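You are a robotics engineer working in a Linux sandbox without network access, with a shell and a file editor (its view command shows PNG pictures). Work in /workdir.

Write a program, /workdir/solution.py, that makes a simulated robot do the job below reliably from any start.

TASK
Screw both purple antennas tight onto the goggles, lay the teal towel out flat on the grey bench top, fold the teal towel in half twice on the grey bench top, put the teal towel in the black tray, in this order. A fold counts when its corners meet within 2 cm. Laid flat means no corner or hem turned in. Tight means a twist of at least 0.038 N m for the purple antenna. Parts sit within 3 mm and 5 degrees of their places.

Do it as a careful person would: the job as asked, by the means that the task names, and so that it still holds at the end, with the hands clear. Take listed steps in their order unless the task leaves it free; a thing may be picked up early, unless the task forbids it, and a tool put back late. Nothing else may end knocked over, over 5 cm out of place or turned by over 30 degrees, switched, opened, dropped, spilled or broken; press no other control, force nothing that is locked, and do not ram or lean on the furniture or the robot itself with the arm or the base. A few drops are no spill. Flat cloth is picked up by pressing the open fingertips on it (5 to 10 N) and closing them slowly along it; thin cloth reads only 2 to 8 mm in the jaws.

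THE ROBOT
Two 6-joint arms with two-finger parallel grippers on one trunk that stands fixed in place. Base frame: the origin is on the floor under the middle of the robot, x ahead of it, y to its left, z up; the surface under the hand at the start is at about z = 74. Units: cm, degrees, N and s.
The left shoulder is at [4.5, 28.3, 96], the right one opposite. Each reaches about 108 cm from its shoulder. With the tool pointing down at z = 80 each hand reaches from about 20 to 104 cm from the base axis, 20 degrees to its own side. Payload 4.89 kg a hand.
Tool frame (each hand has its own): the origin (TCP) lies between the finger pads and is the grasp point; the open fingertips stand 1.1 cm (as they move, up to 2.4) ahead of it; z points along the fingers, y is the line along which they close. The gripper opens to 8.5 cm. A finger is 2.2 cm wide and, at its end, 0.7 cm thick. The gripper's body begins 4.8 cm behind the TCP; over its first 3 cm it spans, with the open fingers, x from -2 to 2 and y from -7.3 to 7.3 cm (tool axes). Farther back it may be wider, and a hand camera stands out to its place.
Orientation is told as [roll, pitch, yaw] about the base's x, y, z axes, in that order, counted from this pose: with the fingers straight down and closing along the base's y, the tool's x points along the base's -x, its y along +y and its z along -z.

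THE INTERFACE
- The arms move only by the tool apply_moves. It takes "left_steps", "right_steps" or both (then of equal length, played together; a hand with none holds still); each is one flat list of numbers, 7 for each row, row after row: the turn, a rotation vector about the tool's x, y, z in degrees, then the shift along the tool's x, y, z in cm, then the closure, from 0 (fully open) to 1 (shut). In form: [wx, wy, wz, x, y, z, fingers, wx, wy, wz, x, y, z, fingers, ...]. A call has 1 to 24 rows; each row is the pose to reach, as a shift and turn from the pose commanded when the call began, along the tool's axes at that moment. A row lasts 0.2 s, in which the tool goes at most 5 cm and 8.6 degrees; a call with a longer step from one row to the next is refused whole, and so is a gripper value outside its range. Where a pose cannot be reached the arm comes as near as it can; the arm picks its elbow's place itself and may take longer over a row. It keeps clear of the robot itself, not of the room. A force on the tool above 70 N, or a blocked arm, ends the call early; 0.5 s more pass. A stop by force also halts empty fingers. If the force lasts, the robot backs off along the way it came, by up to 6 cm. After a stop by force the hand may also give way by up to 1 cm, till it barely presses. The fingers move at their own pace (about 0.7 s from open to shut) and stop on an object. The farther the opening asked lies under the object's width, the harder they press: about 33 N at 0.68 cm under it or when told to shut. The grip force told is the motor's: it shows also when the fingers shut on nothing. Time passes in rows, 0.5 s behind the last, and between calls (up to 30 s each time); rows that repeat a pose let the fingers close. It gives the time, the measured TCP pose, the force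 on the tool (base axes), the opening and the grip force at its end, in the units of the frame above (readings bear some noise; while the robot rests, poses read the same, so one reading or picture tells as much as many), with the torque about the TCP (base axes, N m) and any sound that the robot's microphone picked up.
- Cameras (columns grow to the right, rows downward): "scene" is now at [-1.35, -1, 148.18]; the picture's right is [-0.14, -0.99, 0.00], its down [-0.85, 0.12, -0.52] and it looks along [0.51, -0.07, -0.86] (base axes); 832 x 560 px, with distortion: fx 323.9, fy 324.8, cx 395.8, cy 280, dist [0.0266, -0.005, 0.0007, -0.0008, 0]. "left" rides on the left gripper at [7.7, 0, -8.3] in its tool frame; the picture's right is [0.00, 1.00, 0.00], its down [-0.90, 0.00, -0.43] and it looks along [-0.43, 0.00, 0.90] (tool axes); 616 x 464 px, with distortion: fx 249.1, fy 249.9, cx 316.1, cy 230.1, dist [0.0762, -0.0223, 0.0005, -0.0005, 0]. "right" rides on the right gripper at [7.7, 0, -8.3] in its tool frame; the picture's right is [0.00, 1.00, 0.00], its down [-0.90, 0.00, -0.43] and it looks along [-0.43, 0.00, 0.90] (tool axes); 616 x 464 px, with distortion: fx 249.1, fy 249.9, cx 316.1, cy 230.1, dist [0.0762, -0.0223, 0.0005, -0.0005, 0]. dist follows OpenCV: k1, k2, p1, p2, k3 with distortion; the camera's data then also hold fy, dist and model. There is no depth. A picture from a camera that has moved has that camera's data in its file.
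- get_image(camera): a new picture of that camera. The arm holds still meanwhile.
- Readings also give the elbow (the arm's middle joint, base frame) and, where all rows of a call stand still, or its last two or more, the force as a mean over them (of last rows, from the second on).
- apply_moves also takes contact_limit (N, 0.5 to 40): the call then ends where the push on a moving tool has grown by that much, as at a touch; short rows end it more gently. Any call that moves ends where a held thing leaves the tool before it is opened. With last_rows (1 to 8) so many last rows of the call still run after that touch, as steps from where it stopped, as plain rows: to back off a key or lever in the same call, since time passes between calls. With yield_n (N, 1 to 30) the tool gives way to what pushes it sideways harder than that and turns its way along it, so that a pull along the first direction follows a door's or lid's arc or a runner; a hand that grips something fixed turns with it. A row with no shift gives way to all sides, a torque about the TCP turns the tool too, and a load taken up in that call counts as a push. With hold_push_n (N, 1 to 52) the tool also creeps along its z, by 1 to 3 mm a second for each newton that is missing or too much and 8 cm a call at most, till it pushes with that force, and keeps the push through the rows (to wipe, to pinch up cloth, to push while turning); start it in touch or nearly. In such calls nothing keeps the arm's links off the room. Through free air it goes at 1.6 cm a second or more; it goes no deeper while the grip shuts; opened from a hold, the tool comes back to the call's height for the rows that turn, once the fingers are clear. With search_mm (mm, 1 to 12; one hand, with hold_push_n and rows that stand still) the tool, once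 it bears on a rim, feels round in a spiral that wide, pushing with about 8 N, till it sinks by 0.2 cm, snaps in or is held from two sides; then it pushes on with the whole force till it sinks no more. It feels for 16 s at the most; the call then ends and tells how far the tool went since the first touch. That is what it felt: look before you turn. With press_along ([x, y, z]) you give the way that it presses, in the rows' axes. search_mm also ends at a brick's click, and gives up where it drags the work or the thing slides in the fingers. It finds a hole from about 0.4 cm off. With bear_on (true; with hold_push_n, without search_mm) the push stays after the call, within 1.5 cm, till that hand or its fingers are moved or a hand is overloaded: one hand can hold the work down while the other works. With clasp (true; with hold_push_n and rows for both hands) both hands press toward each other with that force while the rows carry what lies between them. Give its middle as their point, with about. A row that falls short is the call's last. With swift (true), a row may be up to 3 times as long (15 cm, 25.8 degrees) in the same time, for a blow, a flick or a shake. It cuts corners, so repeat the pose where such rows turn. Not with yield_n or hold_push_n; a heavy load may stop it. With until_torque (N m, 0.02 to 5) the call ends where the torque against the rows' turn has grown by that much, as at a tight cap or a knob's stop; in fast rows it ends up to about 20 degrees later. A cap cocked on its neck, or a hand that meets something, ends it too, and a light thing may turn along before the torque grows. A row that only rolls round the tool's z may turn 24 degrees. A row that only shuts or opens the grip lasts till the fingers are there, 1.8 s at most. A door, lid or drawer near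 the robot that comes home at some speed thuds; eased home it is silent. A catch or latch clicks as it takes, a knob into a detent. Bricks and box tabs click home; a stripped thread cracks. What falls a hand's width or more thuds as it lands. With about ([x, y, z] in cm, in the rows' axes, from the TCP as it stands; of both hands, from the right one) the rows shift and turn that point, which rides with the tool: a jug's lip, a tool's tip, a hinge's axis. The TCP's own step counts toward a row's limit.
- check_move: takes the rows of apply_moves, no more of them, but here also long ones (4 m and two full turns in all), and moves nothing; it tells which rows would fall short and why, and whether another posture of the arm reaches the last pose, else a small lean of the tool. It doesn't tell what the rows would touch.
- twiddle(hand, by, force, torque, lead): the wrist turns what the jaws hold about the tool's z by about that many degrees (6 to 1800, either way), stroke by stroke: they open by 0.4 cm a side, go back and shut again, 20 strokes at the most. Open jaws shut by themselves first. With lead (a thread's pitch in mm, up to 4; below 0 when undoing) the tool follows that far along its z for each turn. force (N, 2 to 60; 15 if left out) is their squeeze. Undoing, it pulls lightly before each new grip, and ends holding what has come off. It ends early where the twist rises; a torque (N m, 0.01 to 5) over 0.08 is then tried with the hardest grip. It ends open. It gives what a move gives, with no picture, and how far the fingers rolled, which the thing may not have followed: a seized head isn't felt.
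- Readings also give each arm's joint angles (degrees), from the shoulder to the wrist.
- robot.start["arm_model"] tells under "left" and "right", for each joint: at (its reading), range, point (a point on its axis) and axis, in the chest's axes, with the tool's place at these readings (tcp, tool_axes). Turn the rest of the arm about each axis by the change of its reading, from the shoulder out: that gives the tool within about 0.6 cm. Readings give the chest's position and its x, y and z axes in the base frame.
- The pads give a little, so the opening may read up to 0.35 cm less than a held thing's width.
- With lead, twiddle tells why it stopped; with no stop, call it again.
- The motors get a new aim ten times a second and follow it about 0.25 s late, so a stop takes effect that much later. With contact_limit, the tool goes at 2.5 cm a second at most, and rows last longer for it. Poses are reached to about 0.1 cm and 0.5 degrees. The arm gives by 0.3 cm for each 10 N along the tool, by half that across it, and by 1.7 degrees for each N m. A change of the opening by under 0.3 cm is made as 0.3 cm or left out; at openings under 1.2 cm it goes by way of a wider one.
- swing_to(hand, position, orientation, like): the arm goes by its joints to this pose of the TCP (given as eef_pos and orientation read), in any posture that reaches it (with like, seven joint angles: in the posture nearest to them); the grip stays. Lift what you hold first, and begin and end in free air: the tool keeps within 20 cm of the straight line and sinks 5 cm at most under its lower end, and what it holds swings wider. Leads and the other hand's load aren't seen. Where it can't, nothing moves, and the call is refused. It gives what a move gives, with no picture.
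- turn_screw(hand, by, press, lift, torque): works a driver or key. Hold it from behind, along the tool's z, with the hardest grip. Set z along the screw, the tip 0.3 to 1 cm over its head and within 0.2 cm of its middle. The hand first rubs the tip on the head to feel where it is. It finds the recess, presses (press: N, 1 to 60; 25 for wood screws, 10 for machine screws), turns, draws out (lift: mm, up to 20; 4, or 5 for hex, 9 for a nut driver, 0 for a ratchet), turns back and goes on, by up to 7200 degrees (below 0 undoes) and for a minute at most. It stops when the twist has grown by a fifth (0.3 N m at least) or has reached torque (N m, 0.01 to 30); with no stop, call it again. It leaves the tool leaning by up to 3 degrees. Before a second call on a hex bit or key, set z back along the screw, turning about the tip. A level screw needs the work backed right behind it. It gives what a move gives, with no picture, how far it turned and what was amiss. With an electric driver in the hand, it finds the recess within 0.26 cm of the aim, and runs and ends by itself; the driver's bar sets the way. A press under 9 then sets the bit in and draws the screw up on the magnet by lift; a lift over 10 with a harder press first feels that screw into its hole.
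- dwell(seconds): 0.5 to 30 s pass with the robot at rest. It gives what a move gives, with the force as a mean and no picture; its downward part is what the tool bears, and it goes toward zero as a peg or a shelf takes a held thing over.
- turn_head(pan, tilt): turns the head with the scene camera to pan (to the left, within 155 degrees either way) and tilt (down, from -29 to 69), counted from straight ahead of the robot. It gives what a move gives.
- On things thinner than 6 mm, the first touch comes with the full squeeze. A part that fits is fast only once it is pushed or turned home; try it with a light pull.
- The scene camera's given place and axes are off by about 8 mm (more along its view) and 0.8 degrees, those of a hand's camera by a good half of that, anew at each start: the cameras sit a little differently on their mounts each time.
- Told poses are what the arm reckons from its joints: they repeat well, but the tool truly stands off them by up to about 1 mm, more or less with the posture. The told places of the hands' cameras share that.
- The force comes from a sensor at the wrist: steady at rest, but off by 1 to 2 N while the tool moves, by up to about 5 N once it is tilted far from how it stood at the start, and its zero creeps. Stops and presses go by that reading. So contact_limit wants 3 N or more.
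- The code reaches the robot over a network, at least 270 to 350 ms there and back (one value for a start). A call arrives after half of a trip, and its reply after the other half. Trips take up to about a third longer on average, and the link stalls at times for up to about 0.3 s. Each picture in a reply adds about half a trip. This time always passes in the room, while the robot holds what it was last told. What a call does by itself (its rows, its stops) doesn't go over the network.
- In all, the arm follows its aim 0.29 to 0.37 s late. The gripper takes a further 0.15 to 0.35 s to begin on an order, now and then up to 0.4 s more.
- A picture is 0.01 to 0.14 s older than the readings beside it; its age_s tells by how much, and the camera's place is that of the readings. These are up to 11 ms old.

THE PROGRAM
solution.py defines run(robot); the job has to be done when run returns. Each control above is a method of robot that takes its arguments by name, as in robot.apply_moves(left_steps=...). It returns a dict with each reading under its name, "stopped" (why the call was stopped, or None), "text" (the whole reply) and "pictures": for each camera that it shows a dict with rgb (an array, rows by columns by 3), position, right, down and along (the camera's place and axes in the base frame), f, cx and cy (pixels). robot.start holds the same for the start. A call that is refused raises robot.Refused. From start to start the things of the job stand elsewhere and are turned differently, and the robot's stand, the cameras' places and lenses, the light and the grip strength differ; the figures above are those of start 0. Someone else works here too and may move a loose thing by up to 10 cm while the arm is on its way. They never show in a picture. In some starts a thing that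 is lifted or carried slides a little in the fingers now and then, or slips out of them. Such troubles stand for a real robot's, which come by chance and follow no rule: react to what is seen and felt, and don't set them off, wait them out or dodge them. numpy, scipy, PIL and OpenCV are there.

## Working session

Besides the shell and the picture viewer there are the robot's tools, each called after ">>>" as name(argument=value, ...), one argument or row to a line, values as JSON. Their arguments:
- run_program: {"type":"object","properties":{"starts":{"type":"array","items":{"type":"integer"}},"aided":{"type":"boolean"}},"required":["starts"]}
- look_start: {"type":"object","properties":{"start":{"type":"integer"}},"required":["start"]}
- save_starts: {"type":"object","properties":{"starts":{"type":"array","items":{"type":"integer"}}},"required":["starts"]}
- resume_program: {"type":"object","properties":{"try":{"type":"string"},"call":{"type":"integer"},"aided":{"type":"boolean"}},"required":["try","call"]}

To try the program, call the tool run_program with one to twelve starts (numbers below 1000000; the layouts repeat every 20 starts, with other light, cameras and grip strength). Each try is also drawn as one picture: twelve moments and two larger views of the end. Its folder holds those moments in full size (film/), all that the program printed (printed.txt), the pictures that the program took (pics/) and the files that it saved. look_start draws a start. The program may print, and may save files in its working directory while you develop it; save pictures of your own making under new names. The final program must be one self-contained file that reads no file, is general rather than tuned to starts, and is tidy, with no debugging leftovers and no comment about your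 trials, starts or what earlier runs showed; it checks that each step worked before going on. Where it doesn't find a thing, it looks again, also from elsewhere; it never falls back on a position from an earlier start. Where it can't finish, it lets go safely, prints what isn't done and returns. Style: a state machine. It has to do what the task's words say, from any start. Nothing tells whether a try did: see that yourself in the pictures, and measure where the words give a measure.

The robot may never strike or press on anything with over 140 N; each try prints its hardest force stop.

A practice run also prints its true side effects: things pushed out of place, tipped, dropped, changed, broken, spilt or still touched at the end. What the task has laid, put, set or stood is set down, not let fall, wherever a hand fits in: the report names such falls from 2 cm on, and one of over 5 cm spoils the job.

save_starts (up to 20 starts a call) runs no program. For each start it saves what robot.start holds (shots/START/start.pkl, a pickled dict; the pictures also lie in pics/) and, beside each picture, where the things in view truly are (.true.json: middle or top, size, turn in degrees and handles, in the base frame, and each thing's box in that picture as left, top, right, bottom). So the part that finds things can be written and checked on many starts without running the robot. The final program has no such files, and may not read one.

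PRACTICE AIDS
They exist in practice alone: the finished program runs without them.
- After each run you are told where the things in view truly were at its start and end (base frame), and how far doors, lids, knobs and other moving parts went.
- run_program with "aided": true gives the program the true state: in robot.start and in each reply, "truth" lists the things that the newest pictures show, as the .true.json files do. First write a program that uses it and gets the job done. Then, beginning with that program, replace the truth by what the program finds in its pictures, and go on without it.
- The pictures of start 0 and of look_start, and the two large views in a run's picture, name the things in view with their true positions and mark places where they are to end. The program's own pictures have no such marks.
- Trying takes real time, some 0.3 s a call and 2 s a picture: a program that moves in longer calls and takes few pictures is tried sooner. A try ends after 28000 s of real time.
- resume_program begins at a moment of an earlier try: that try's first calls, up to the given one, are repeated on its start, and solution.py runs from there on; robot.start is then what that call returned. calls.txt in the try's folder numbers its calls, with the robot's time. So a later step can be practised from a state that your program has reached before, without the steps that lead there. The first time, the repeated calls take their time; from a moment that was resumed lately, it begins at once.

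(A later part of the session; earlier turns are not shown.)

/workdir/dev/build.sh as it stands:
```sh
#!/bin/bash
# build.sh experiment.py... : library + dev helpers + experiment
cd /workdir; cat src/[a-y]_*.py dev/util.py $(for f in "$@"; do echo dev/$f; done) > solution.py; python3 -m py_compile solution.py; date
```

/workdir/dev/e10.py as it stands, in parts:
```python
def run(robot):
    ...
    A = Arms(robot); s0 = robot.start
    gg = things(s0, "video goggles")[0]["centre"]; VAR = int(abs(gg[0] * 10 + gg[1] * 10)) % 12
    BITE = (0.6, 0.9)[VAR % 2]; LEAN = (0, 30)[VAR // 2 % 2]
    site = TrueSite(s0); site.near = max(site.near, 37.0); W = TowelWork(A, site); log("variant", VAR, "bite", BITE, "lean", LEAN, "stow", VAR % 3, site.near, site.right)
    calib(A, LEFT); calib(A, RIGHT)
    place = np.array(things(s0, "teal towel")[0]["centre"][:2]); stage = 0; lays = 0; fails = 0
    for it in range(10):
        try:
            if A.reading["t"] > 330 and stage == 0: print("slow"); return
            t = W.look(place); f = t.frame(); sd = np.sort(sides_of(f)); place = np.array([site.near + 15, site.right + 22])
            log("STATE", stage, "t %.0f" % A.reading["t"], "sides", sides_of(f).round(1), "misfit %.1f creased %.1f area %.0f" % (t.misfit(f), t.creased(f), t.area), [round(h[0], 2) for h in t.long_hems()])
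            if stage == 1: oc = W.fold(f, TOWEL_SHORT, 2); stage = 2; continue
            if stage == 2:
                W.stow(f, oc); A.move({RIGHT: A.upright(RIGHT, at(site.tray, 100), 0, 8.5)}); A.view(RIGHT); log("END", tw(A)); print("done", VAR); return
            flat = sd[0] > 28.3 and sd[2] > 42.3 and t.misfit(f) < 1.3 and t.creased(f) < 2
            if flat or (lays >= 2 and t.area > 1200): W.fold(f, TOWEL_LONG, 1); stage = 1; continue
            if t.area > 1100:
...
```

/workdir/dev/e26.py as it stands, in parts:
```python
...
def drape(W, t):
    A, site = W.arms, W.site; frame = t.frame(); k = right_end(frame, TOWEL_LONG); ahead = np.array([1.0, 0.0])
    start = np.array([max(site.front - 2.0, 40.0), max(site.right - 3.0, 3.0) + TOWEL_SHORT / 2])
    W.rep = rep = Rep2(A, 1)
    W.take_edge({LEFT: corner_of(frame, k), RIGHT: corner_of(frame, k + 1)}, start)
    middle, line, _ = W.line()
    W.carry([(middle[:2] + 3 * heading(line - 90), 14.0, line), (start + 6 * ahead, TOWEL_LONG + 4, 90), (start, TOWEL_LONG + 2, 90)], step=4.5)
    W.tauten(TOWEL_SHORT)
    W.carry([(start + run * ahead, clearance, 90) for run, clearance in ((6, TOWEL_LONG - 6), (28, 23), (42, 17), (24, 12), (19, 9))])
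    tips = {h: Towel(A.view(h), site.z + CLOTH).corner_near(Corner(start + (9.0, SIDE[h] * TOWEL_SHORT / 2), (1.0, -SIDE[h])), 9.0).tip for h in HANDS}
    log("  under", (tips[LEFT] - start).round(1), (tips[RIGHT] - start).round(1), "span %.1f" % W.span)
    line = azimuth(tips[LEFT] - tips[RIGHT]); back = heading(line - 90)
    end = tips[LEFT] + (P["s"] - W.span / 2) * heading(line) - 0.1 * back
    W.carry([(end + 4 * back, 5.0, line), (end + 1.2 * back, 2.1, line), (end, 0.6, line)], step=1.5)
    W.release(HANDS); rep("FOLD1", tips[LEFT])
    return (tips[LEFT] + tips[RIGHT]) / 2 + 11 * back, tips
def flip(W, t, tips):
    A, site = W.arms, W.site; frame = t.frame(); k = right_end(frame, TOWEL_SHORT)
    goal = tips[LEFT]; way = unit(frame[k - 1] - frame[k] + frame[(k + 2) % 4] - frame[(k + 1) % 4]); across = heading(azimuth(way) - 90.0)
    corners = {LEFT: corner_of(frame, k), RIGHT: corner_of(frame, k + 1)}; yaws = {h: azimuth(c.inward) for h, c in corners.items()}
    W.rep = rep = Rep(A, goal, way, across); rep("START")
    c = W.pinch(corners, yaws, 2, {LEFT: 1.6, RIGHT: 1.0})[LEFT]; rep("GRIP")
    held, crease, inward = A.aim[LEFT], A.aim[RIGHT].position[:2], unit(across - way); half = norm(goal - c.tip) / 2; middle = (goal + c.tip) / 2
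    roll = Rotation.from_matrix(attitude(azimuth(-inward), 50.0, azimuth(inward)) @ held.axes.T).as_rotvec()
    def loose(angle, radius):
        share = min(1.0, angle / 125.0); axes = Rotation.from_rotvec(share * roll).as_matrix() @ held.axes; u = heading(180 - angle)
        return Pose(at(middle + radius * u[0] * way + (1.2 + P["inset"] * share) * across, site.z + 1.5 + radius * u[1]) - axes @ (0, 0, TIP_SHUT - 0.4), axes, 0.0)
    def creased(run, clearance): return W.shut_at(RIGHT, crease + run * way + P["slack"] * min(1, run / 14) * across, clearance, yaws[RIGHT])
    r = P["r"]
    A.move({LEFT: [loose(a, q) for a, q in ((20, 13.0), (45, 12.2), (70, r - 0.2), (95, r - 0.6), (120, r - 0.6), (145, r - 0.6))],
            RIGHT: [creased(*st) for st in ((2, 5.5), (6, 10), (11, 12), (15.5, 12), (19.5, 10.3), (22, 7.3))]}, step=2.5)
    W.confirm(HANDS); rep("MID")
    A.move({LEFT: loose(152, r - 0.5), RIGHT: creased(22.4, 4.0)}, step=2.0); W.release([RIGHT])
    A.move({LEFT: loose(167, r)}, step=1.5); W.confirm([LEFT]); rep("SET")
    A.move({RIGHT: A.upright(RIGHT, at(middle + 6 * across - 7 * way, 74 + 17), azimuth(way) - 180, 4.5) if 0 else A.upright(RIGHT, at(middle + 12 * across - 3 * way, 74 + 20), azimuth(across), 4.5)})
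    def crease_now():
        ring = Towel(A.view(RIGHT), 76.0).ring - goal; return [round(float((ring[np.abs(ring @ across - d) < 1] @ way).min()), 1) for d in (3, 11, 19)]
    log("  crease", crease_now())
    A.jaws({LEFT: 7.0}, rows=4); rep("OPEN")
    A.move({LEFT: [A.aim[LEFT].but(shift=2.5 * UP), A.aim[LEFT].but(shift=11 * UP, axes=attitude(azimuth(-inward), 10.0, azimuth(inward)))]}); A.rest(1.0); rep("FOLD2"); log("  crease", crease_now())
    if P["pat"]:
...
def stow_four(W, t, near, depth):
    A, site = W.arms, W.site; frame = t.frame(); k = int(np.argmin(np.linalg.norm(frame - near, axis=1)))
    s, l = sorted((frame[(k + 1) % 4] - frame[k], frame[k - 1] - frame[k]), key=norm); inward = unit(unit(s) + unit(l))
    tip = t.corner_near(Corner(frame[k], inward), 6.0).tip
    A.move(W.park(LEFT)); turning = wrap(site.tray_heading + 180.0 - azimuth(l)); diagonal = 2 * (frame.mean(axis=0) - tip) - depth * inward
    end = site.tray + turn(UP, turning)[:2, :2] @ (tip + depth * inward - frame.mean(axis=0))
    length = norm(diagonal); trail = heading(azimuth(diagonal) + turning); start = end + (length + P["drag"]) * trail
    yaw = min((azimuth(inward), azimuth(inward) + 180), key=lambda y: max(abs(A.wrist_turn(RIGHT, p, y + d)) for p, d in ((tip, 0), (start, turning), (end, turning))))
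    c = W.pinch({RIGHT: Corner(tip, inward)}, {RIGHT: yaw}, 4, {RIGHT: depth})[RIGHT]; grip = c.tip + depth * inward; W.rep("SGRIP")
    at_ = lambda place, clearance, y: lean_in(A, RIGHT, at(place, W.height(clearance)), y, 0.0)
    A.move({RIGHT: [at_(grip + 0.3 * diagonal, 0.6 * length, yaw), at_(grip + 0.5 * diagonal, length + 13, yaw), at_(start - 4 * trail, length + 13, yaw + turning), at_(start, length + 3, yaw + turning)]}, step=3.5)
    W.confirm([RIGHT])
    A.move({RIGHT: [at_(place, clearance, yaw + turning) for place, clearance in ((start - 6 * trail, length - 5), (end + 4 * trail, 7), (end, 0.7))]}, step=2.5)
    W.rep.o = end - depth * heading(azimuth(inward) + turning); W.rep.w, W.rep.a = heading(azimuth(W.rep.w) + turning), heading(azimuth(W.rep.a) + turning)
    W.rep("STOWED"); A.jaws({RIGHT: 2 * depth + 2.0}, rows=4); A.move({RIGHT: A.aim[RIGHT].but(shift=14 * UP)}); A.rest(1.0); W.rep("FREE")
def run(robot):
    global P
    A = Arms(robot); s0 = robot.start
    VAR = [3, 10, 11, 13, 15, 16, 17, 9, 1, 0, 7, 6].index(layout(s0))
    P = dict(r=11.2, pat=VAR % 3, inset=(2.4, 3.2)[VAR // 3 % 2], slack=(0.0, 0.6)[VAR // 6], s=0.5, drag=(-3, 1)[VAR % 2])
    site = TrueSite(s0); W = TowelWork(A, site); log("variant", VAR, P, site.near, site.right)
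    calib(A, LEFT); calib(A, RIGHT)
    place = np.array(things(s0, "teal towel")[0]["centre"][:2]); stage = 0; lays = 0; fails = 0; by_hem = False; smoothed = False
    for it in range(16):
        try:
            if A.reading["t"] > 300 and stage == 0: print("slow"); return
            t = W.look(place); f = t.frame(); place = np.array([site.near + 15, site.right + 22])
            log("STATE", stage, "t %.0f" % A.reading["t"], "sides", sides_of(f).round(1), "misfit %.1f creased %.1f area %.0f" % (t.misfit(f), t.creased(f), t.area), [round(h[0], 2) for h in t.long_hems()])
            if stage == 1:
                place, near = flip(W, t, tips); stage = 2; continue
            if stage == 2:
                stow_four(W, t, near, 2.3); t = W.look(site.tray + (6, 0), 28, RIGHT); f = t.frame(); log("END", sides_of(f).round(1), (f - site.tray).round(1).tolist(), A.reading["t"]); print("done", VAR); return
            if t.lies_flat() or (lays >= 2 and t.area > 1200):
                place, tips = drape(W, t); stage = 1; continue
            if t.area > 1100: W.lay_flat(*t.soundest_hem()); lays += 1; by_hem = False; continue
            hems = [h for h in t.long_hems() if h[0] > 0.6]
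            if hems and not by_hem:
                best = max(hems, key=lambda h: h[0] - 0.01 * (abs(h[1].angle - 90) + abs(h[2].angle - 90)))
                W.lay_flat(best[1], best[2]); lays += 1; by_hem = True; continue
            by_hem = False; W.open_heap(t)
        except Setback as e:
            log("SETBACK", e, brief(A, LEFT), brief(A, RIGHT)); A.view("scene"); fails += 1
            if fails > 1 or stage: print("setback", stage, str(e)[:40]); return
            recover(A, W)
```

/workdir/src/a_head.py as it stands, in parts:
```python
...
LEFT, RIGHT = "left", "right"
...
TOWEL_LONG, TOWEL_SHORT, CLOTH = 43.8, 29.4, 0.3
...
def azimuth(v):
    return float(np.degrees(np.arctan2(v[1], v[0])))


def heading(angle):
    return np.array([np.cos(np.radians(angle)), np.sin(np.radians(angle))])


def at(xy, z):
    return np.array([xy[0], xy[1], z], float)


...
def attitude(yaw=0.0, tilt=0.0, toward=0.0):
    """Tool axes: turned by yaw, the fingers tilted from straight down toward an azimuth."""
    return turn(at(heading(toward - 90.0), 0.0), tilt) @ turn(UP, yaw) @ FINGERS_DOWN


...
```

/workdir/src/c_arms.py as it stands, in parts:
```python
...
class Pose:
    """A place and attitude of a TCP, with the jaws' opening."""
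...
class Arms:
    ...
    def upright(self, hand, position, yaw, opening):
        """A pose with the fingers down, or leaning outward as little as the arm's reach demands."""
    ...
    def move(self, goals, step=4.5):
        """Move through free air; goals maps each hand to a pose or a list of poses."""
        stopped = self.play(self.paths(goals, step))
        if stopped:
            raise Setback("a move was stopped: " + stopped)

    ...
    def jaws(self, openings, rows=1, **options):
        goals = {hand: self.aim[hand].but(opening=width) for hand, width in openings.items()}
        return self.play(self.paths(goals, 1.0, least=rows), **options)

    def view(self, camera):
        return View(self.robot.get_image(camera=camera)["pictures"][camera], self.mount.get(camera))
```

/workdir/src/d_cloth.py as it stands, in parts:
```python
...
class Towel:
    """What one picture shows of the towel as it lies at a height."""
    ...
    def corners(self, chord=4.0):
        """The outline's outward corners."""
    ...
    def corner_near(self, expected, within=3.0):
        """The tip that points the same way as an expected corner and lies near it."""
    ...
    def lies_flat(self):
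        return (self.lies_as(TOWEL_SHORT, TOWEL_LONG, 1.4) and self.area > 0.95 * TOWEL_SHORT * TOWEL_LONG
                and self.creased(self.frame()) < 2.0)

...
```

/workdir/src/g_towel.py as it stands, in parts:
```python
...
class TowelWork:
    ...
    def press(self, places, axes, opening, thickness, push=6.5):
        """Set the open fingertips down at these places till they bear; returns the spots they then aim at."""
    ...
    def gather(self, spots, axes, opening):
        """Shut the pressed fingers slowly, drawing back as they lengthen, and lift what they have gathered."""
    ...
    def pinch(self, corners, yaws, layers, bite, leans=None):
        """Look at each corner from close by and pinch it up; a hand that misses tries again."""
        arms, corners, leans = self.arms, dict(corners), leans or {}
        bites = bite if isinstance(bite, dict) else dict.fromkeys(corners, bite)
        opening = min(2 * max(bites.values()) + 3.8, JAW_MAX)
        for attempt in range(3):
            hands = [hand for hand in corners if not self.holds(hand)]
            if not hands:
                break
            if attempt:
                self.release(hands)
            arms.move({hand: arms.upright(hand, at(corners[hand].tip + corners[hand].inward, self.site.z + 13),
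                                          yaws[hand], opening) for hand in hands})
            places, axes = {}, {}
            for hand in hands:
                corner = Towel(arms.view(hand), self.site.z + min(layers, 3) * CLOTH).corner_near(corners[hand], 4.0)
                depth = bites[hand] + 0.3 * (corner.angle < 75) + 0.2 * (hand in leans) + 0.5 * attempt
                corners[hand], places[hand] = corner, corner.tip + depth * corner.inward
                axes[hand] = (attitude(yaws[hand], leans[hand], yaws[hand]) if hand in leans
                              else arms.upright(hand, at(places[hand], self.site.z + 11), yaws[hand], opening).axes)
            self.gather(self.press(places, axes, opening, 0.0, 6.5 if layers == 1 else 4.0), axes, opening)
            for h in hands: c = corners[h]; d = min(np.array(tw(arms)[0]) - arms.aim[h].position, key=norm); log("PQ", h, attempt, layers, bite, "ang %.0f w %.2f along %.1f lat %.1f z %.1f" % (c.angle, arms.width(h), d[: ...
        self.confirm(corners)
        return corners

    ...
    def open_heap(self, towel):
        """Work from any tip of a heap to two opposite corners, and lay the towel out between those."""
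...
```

View /workdir/v/a.png

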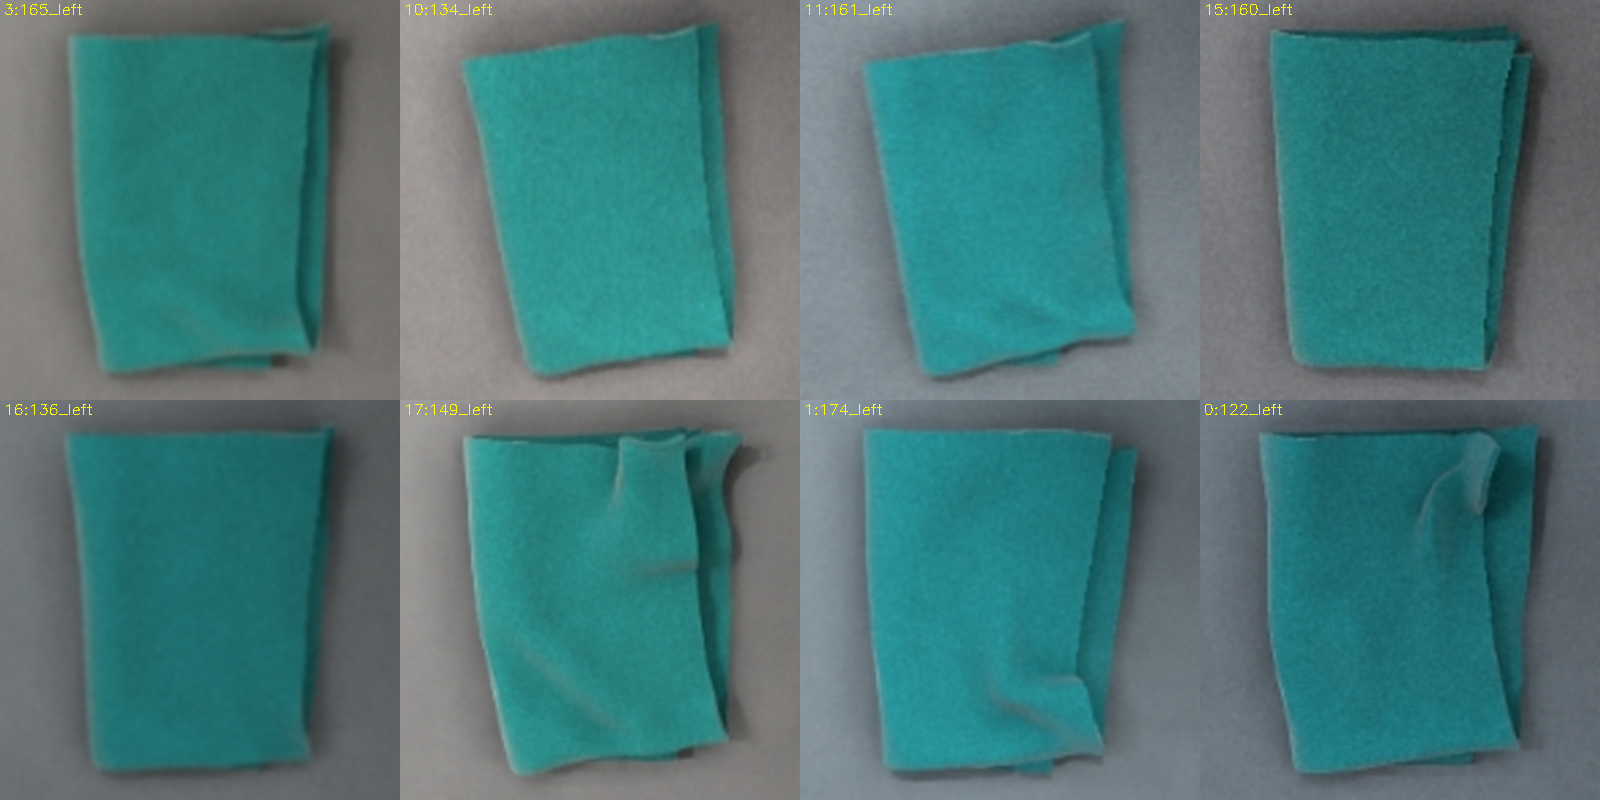

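View /workdir/v/b.png

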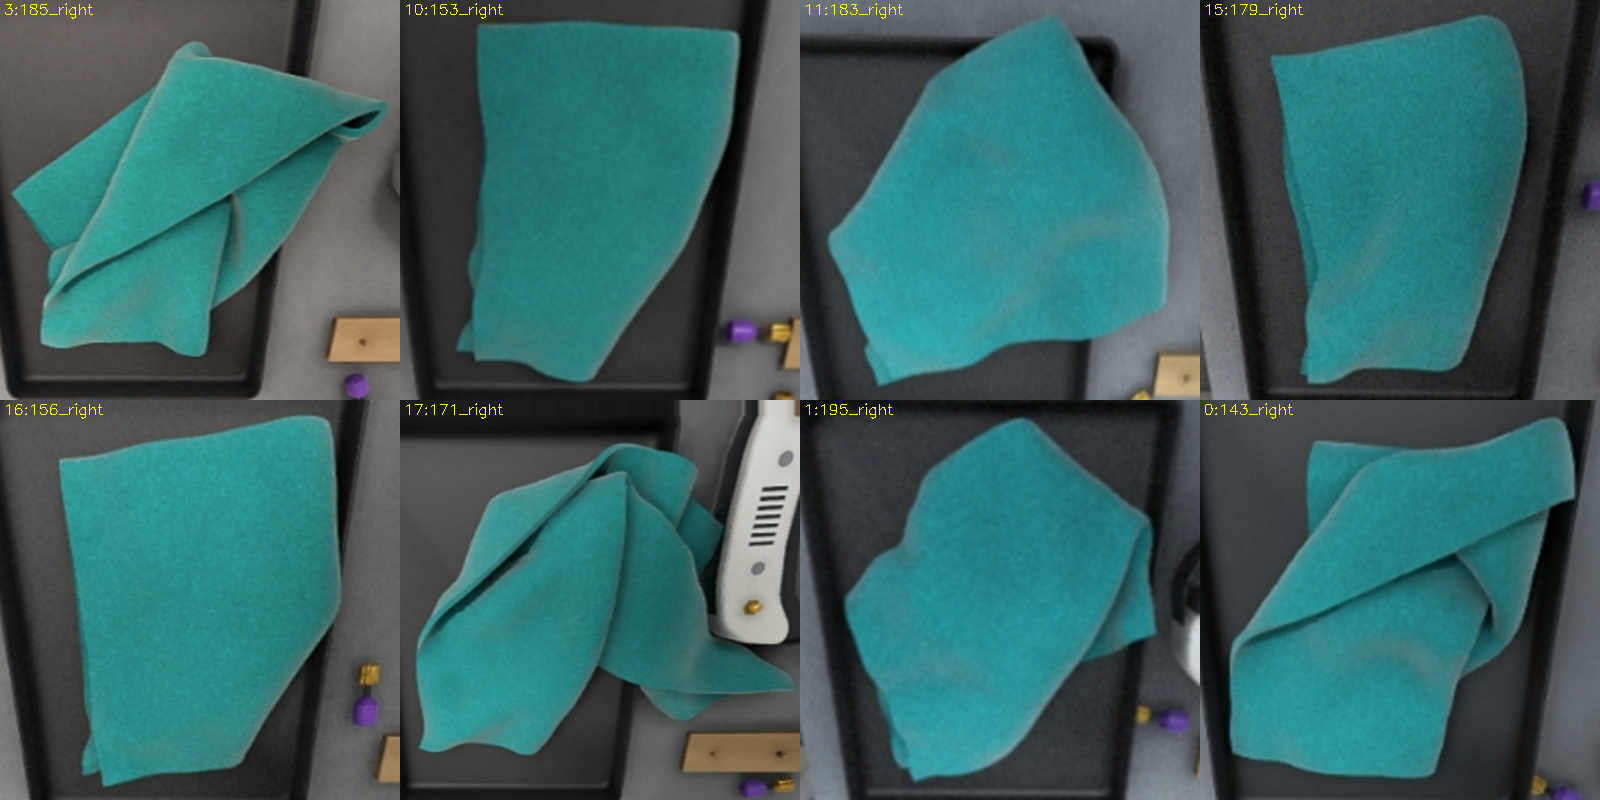

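```bash
cd /workdir; for s in 9 13 6; do echo "== $s"; grep -vE "^(  press|mount|LOOK)" runs/037_start$s/log.txt | cut -c1-170; done; grep -h "^PQ right . 4" runs/037_start*/log.txt
```

```text
== 9
variant 7 {'r': 11.2, 'pat': 1, 'inset': 2.4, 'slack': 0.6, 's': 0.5, 'drag': 1} 37.0 5.0230019402929065
STATE 0 t 7 sides [16.7 17.1 14.3 25.5] misfit 2.9 creased 73.7 area 304 []
PQ left 0 2 1.5 ang 93 w 0.48 along -1.9 lat 0.1 z -1.3 t 21.6
TAIL [53.3 18.7] 79 71 len 47.7 ([[55.5, 41.1, 74.3], [52.3, 19.5, 74.3], [53.5, 45.9, 74.3], [65.3, 66.8, 77.2]], 0.41, 78.7)
PQ left 0 1 0.8 ang 79 w 0.48 along 1.6 lat 0.2 z -2.1 t 58.1
TAIL [49.8 16.6] 97 68 len 50.6 ([[54.0, 45.4, 75.5], [63.8, 62.9, 76.4], [52.1, 38.1, 74.3], [49.8, 16.3, 74.9]], 0.58, 78.3)
PQ right 0 1 0.8 ang 97 w 0.44 along -0.4 lat -0.0 z -0.9 t 89.9
TAUT 49.8 -> 50.8 [0.1 0.7] [0.4, 0.44]
STATE 0 t 108 sides [51.7 31.3 13.7 26.5] misfit 4.0 creased 45.7 area 736 [1.0, 0.33]
PQ right 0 1 0.6 ang 97 w 0.52 along -0.3 lat 0.0 z -2.2 t 126.4
PQ left 0 1 0.6 ang 74 w 0.24 along 0.8 lat -0.1 z -0.0 t 126.4
TAUT 39.6 -> 41.5 [-0.1  0.3  0.2  0.3  0.7  1.7] [0.24, 0.44]
STATE 0 t 150 sides [29.8 40.2 28.7 36. ] misfit 1.5 creased 0.1 area 1108 []
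PQ right 0 1 0.6 ang 90 w 0.56 along -0.5 lat 0.0 z -2.2 t 167.9
PQ left 0 1 0.6 ang 90 w 0.28 along 0.8 lat 0.0 z -2.2 t 167.9
TAUT 39.8 -> 40.7 [-0.3 -0.   0.7  1.7] [0.28, 0.56]
STATE 0 t 190 sides [29.  40.1 30.  39. ] misfit 1.4 creased 0.3 area 1169 [1.0]
PQ right 0 1 0.6 ang 90 w 0.56 along -0.8 lat 0.1 z -2.1 t 207.2
PQ left 0 1 0.6 ang 90 w 0.44 along 0.7 lat -0.1 z -2.1 t 207.2
TAUT 40.0 -> 40.4 [-0.2  0.7  1.8] [0.44, 0.56]
STATE 0 t 228 sides [39.  28.9 41.2 30.2] misfit 1.6 creased 1.2 area 1186 [1.0]
PQ right 0 1 0.6 ang 90 w 0.64 along -0.7 lat 0.1 z -2.1 t 246.1
PQ left 0 1 0.6 ang 90 w 0.24 along 0.5 lat 0.0 z -1.9 t 246.1
TAUT 40.5 -> 40.9 [0.3 1.3 2.2] [0.24, 0.64]
STATE 0 t 267 sides [29.3 43.  30.2 39.3] misfit 1.9 creased 0.6 area 1213 [1.0]
PQ left 0 1 0.6 ang 90 w 0.40 along -2.3 lat -0.0 z -1.5 t 284.4
PQ right 0 1 0.6 ang 90 w 0.64 along 1.0 lat 0.6 z -2.8 t 284.4
TAUT 26.8 -> 27.2 [0.4 1.3 3.2] [0.4, 0.4]
  under [12.   9.7] [ 15.6 -19.1] span 27.2
FOLD1 Ln(4.0 -25.5 0.8) Lf(-1.5 1.8 0.8) Rn(3.6 -29.3 0.7) Rf(-0.8 -0.2 0.3) m31.5 (0.48, 76.6)
STATE 1 t 310 sides [32.1 19.9 30.1 20.1] misfit 1.0 creased 4.2 area 620 []
START C(-0.1 -0.8 0.3) D(1.9 -1.3 0.8) B(-25.8 1.2 0.8) A(-29.5 0.4 0.7) max 31.5 (0.48, 76.6) F 0.8
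STOP the arm fell short t: 314.9 | left_eef_pos: [56.47, 0.54, 89.84] | left_orientation: [0.4, -0.1, 45.5] | left_ft_force: [0.0, 0.0, 0.1] | left_torque: [-0.01, 0.0, 0
SETBACK a move was stopped: the arm fell short t 314.9 [56.47, 0.54, 89.84] [0.4, -0.1, 45.5] F [0.0, 0.0, 0.1] w 7.04 gf 0.1  t 314.9 [71.0, -2.46, 88.8] [0.1, -0.1, 126
== 13
variant 3 {'r': 11.2, 'pat': 0, 'inset': 3.2, 'slack': 0.0, 's': 0.5, 'drag': 1} 37.0 -0.8786897303598309
STATE 0 t 7 sides [17.8 18.  14.9 25.9] misfit 4.6 creased 59.6 area 308 []
PQ left 0 2 1.5 ang 87 w 0.52 along -0.8 lat 0.0 z -2.2 t 23.2
TAIL [53.1 12.7] 99 65 len 47.8 ([[37.8, 30.3, 77.5], [52.6, 12.3, 74.9], [54.4, 33.9, 74.8], [64.8, 59.9, 76.2]], 0.47, 78.3)
PQ left 0 1 0.8 ang 99 w 0.69 along -1.5 lat 0.0 z -1.9 t 62.9
TAIL [36.9 27.2] 109 6 len 42.2 ([[61.9, 40.2, 74.3], [64.9, 60.0, 77.5], [56.0, 19.4, 74.3], [37.7, 25.4, 75.9]], 0.49, 78.0)
PQ left 0 1 0.8 ang 109 w 0.80 along -0.1 lat -0.0 z -2.8 t 105.8
TAIL [58.1 18.4] 74 76 len 41.3 ([[49.0, 27.7, 74.3], [56.3, 17.4, 75.8], [52.0, 50.1, 74.3], [64.1, 58.7, 75.3]], 0.39, 78.9)
PQ right 0 1 0.8 ang 74 w 0.41 along -1.5 lat 0.1 z 1.1 t 135.2
TAUT 40.8 -> 42.6 [-0.   0.7  1. ] [0.76, 0.36]
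STATE 0 t 155 sides [25.7 20.6 29.2 51.2] misfit 4.3 creased 33.2 area 775 [1.0]
PQ left 0 1 0.6 ang 105 w 0.80 along 2.7 lat 0.8 z -4.7 t 171.4
PQ right 0 1 0.6 ang 66 w 0.32 along -1.3 lat 0.0 z -1.5 t 171.4
TAUT 42.9 -> 43.7 [0.  0.1 0.8] [0.8, 0.32]
STATE 0 t 191 sides [47.1 25.  29.9 19.8] misfit 4.2 creased 17.0 area 765 []
PQ left 0 2 1.5 ang 88 w 0.41 along 2.8 lat 0.6 z -3.7 t 207.5
TAIL [36.7 22.5] 66 52 len 46.0 ([[56.1, 22.4, 75.7], [37.2, 21.2, 75.0], [68.7, 42.0, 74.3], [65.4, 56.9, 74.7]], 0.51, 80.9)
PQ left 0 1 0.8 ang 66 w 0.32 along -1.3 lat -0.0 z -1.9 t 244.8
TAIL [48.6 11.9] 101 55 len 49.9 ([[57.4, 48.7, 74.3], [65.1, 60.3, 76.6], [48.2, 29.2, 74.3], [48.0, 11.5, 74.7]], 0.48, 79.3)
PQ right 0 1 0.8 ang 101 w 0.43 along -1.9 lat 0.1 z -2.3 t 277.2
TAUT 49.2 -> 51.4 [0.2 1.  1. ] [0.28, 0.43]
STATE 0 t 296 sides [55.3 26.   1.9 43.4] misfit 8.5 creased 0.2 area 728 [0.97, 0.28]
STOP stopped in row 10 (left hand): the force on the tool passed its limit at 70 N (the readings are from after the stop); the commanded pose is  t: 313.3 | left_eef_pos:
PQ right 0 1 0.6 ang 96 w 0.24 along -0.1 lat 0.0 z -0.7 t 317.4
PQ left 0 1 0.6 ang 73 w 0.15 along 0.1 lat -0.0 z -0.5 t 317.4
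TAUT 41.7 -> 43.1 [0.6 0.5 0.2 0.8 2. ] [0.15, 0.24]
== 6
variant 11 {'r': 11.2, 'pat': 2, 'inset': 3.2, 'slack': 0.6, 's': 0.5, 'drag': 1} 37.0 2.750383780047578
STATE 0 t 7 sides [24.4 19.  21.5 11.9] misfit 5.0 creased 43.9 area 317 []
PQ left 0 2 1.5 ang 82 w 0.75 along 0.9 lat 0.1 z 0.2 t 22.6
TAIL [47.7 18.1] 94 59 len 47.8 ([[47.5, 17.8, 74.3], [42.4, 33.7, 74.5], [64.3, 62.1, 78.7], [55.4, 54.0, 74.3]], 0.45, 80.3)
PQ left 0 1 0.8 ang 94 w 0.27 along -0.2 lat -0.0 z -1.9 t 60.3
TAIL [43.9 13.3] 99 59 len 53.6 ([[64.5, 63.0, 76.5], [49.9, 44.8, 74.3], [43.7, 13.1, 75.0], [42.3, 27.7, 74.3]], 0.44, 77.9)
PQ right 0 1 0.8 ang 99 w 0.39 along -1.4 lat 0.1 z -1.3 t 88.9
TAUT 52.7 -> 50.6 [0.6] [0.24, 0.39]
STATE 0 t 106 sides [20.9 39.7 22.1 50.3] misfit 13.2 creased 35.0 area 690 [0.57]
PQ left 0 2 1.5 ang 98 w 0.27 along -0.2 lat 0.0 z -0.8 t 120.7
TAIL [46.5 22.6] 109 41 len 44.0 ([[66.0, 40.2, 74.3], [64.6, 63.0, 77.5], [62.6, 20.1, 74.3], [52.8, 26.7, 74.8]], 0.47, 77.8)
PQ left 0 1 0.8 ang 109 w 0.48 along 6.1 lat -1.3 z -4.3 t 157.4
TAIL [58.3 20.8] 85 121 len 42.5 ([[56.6, 19.9, 77.2], [40.6, 27.7, 74.8], [69.6, 53.0, 76.5], [59.2, 59.1, 75.3]], 0.43, 78.2)
PQ left 0 1 0.8 ang 85 w 0.33 along 0.8 lat 0.0 z 0.9 t 196.9
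TAIL [52.9 10.9] 92 91 len 53.2 ([[64.2, 61.8, 79.4], [52.1, 47.1, 74.3], [52.8, 10.7, 74.4], [35.1, 30.8, 76.0]], 0.68, 79.4)
PQ right 0 1 0.8 ang 92 w 0.60 along -1.0 lat -0.1 z -2.1 t 226.0
TAUT 52.3 -> 50.6 [0.2] [0.24, 0.45]
STATE 0 t 241 sides [49.1 18.5 37.6 21.7] misfit 9.7 creased 40.8 area 684 [1.0]
PQ right 0 1 0.6 ang 63 w 0.60 along -1.7 lat 0.0 z 0.2 t 258.0
PQ left 0 1 0.6 ang 98 w 0.21 along 0.5 lat 0.0 z -0.8 t 258.0
TAUT 40.8 -> 41.7 [0.5 0.8 1.  1.6] [0.21, 0.57]
STATE 0 t 279 sides [43.8 27.  39.3 30.8] misfit 3.7 creased 27.1 area 1194 [0.5]
STOP stopped in row 10 (left hand): the force on the tool passed its limit at 70 N (the readings are from after the stop); the commanded pose is  t: 292.1 | left_eef_pos:
PQ left 0 1 0.6 ang 90 w 0.33 along 1.1 lat -0.0 z -1.6 t 295.3
PQ right 0 1 0.6 ang 90 w 0.45 along -2.3 lat 0.1 z -1.8 t 295.3
TAUT 41.1 -> 42.0 [0.4 1.  1.4 2.2] [0.36, 0.45]
PQ right 0 4 {'right': 2.3} ang 90 w 0.36 along -1.5 lat 0.0 z 0.1 t 213.7
PQ right 0 4 {'right': 2.3} ang 90 w 0.76 along -1.1 lat -0.2 z 0.6 t 321.5
PQ right 0 4 {'right': 2.3} ang 90 w 0.60 along -0.4 lat -0.0 z -1.5 t 239.4
PQ right 0 4 {'right': 2.3} ang 90 w 0.47 along -0.0 lat -0.0 z 0.6 t 279.0
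PQ right 0 4 {'right': 2.3} ang 90 w 0.88 along -1.9 lat 0.2 z -0.1 t 285.2
PQ right 0 4 {'right': 2.3} ang 90 w 0.41 along -0.8 lat -0.1 z 0.6 t 232.2
PQ right 0 4 {'right': 2.3} ang 90 w 0.64 along 0.1 lat -0.2 z -1.0 t 263.0
PQ right 0 4 {'right': 2.3} ang 90 w 0.68 along -0.1 lat -0.2 z -0.6 t 306.3
```

```bash
cd /workdir; python3 - <<'EOF'
s=open('src/g_towel.py').read()
old=s[s.index('            arms.move({hand: arms.upright(hand, at(corners[hand].tip + corners[hand].inward, self.site.z + 13),'):s.index('            for h in hands: c = corners[h]')]
new='''            above = {hand: at(corners[hand].tip + corners[hand].inward, self.site.z + 13) for hand in hands}
            axes = {hand: attitude(yaws[hand], leans[hand], azimuth(corners[hand].inward)) if hand in leans
                    else arms.upright(hand, above[hand], yaws[hand], opening).axes for hand in hands}
            arms.move({hand: Pose(above[hand], axes[hand], opening) for hand in hands})
            places = {}
            for hand in hands:
                corner = Towel(arms.view(hand), self.site.z + min(layers, 3) * CLOTH).corner_near(corners[hand], 4.0)
                depth = bites[hand] + 0.3 * (corner.angle < 75) + 0.2 * (hand in leans) + 0.5 * attempt
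                corners[hand], places[hand] = corner, corner.tip + depth * corner.inward
            self.gather(self.press(places, axes, opening, 0.0, 4.0 if layers == 2 else 6.5), axes, opening)
'''
s=s.replace(old,new)
open('src/g_towel.py','w').write(s)

s=open('dev/e26.py').read()
s=s.replace('max(site.right - 3.0, 3.0) + TOWEL_SHORT / 2','max(site.right - 3.0, 4.5) + TOWEL_SHORT / 2')
s=s.replace('{LEFT: 1.6, RIGHT: 1.0})[LEFT]','{LEFT: 1.6, RIGHT: 1.0}, leans={RIGHT: 15.0})[LEFT]')
s=s.replace('((2, 5.5), (6, 10), (11, 12), (15.5, 12), (19.5, 10.3), (22, 7.3))','((2, 5.5), (6, 10), (11, 12), (15, 11.7), (P["run"] - 2.5, 10.0), (P["run"] - 0.3, 7.2))')
s=s.replace('creased(22.4, 4.0)','creased(P["run"], 4.0)')
s=s.replace('((start - 6 * trail, length - 5), (end + 4 * trail, 7), (end, 0.7))','((start - 6 * trail + 0.5 * P["swerve"] * beside, length - 5), (end + 6 * trail + P["swerve"] * beside, 8), (end + 1.5 * trail + 0.6 * P["swerve"] * beside, 3), (end, 0.7))')
s=s.replace('    yaw = min((azimuth(inward)','    beside = heading(azimuth(s) + turning)\n    yaw = min((azimuth(inward)')
s=s.replace('A.jaws({RIGHT: 2 * depth + 2.0}, rows=4)','A.jaws({RIGHT: min(8.5, 2 * depth + 2.0)}, rows=4)')
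s=s.replace('stow_four(W, t, near, 2.3)','stow_four(W, t, near, P["depth"])')
s=s.replace('P = dict(r=11.2, pat=VAR % 3, inset=(2.4, 3.2)[VAR // 3 % 2], slack=(0.0, 0.6)[VAR // 6], s=0.5, drag=(-3, 1)[VAR % 2])',
 'P = dict(r=10.9, pat=0, inset=3.0, slack=0.0, s=0.8, drag=0, run=(21.2, 20.2)[VAR // 6], depth=(3.3, 4.2, 5.0)[VAR % 3], swerve=(0, 4)[VAR // 3 % 2])')
s=s.replace('if t.lies_flat() or (lays >= 2 and t.area > 1200):','if t.lies_flat() or (lays >= 2 and t.area > 1240):')
s=s.replace('if t.area > 1100: W.lay_flat','if t.area > 1100 and lays < 3: W.lay_flat')
s=s.replace('if hems and not by_hem:','if hems and not by_hem and lays < 3:')
s=s.replace('by_hem = False; W.open_heap(t)','by_hem = False; lays = 0; W.open_heap(t)')
s=s.replace('> 300 and stage == 0','> 330 and stage == 0')
open('dev/e27.py','w').write(s)
EOF
dev/build.sh e27.py
```

```text
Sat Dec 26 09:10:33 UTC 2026
```

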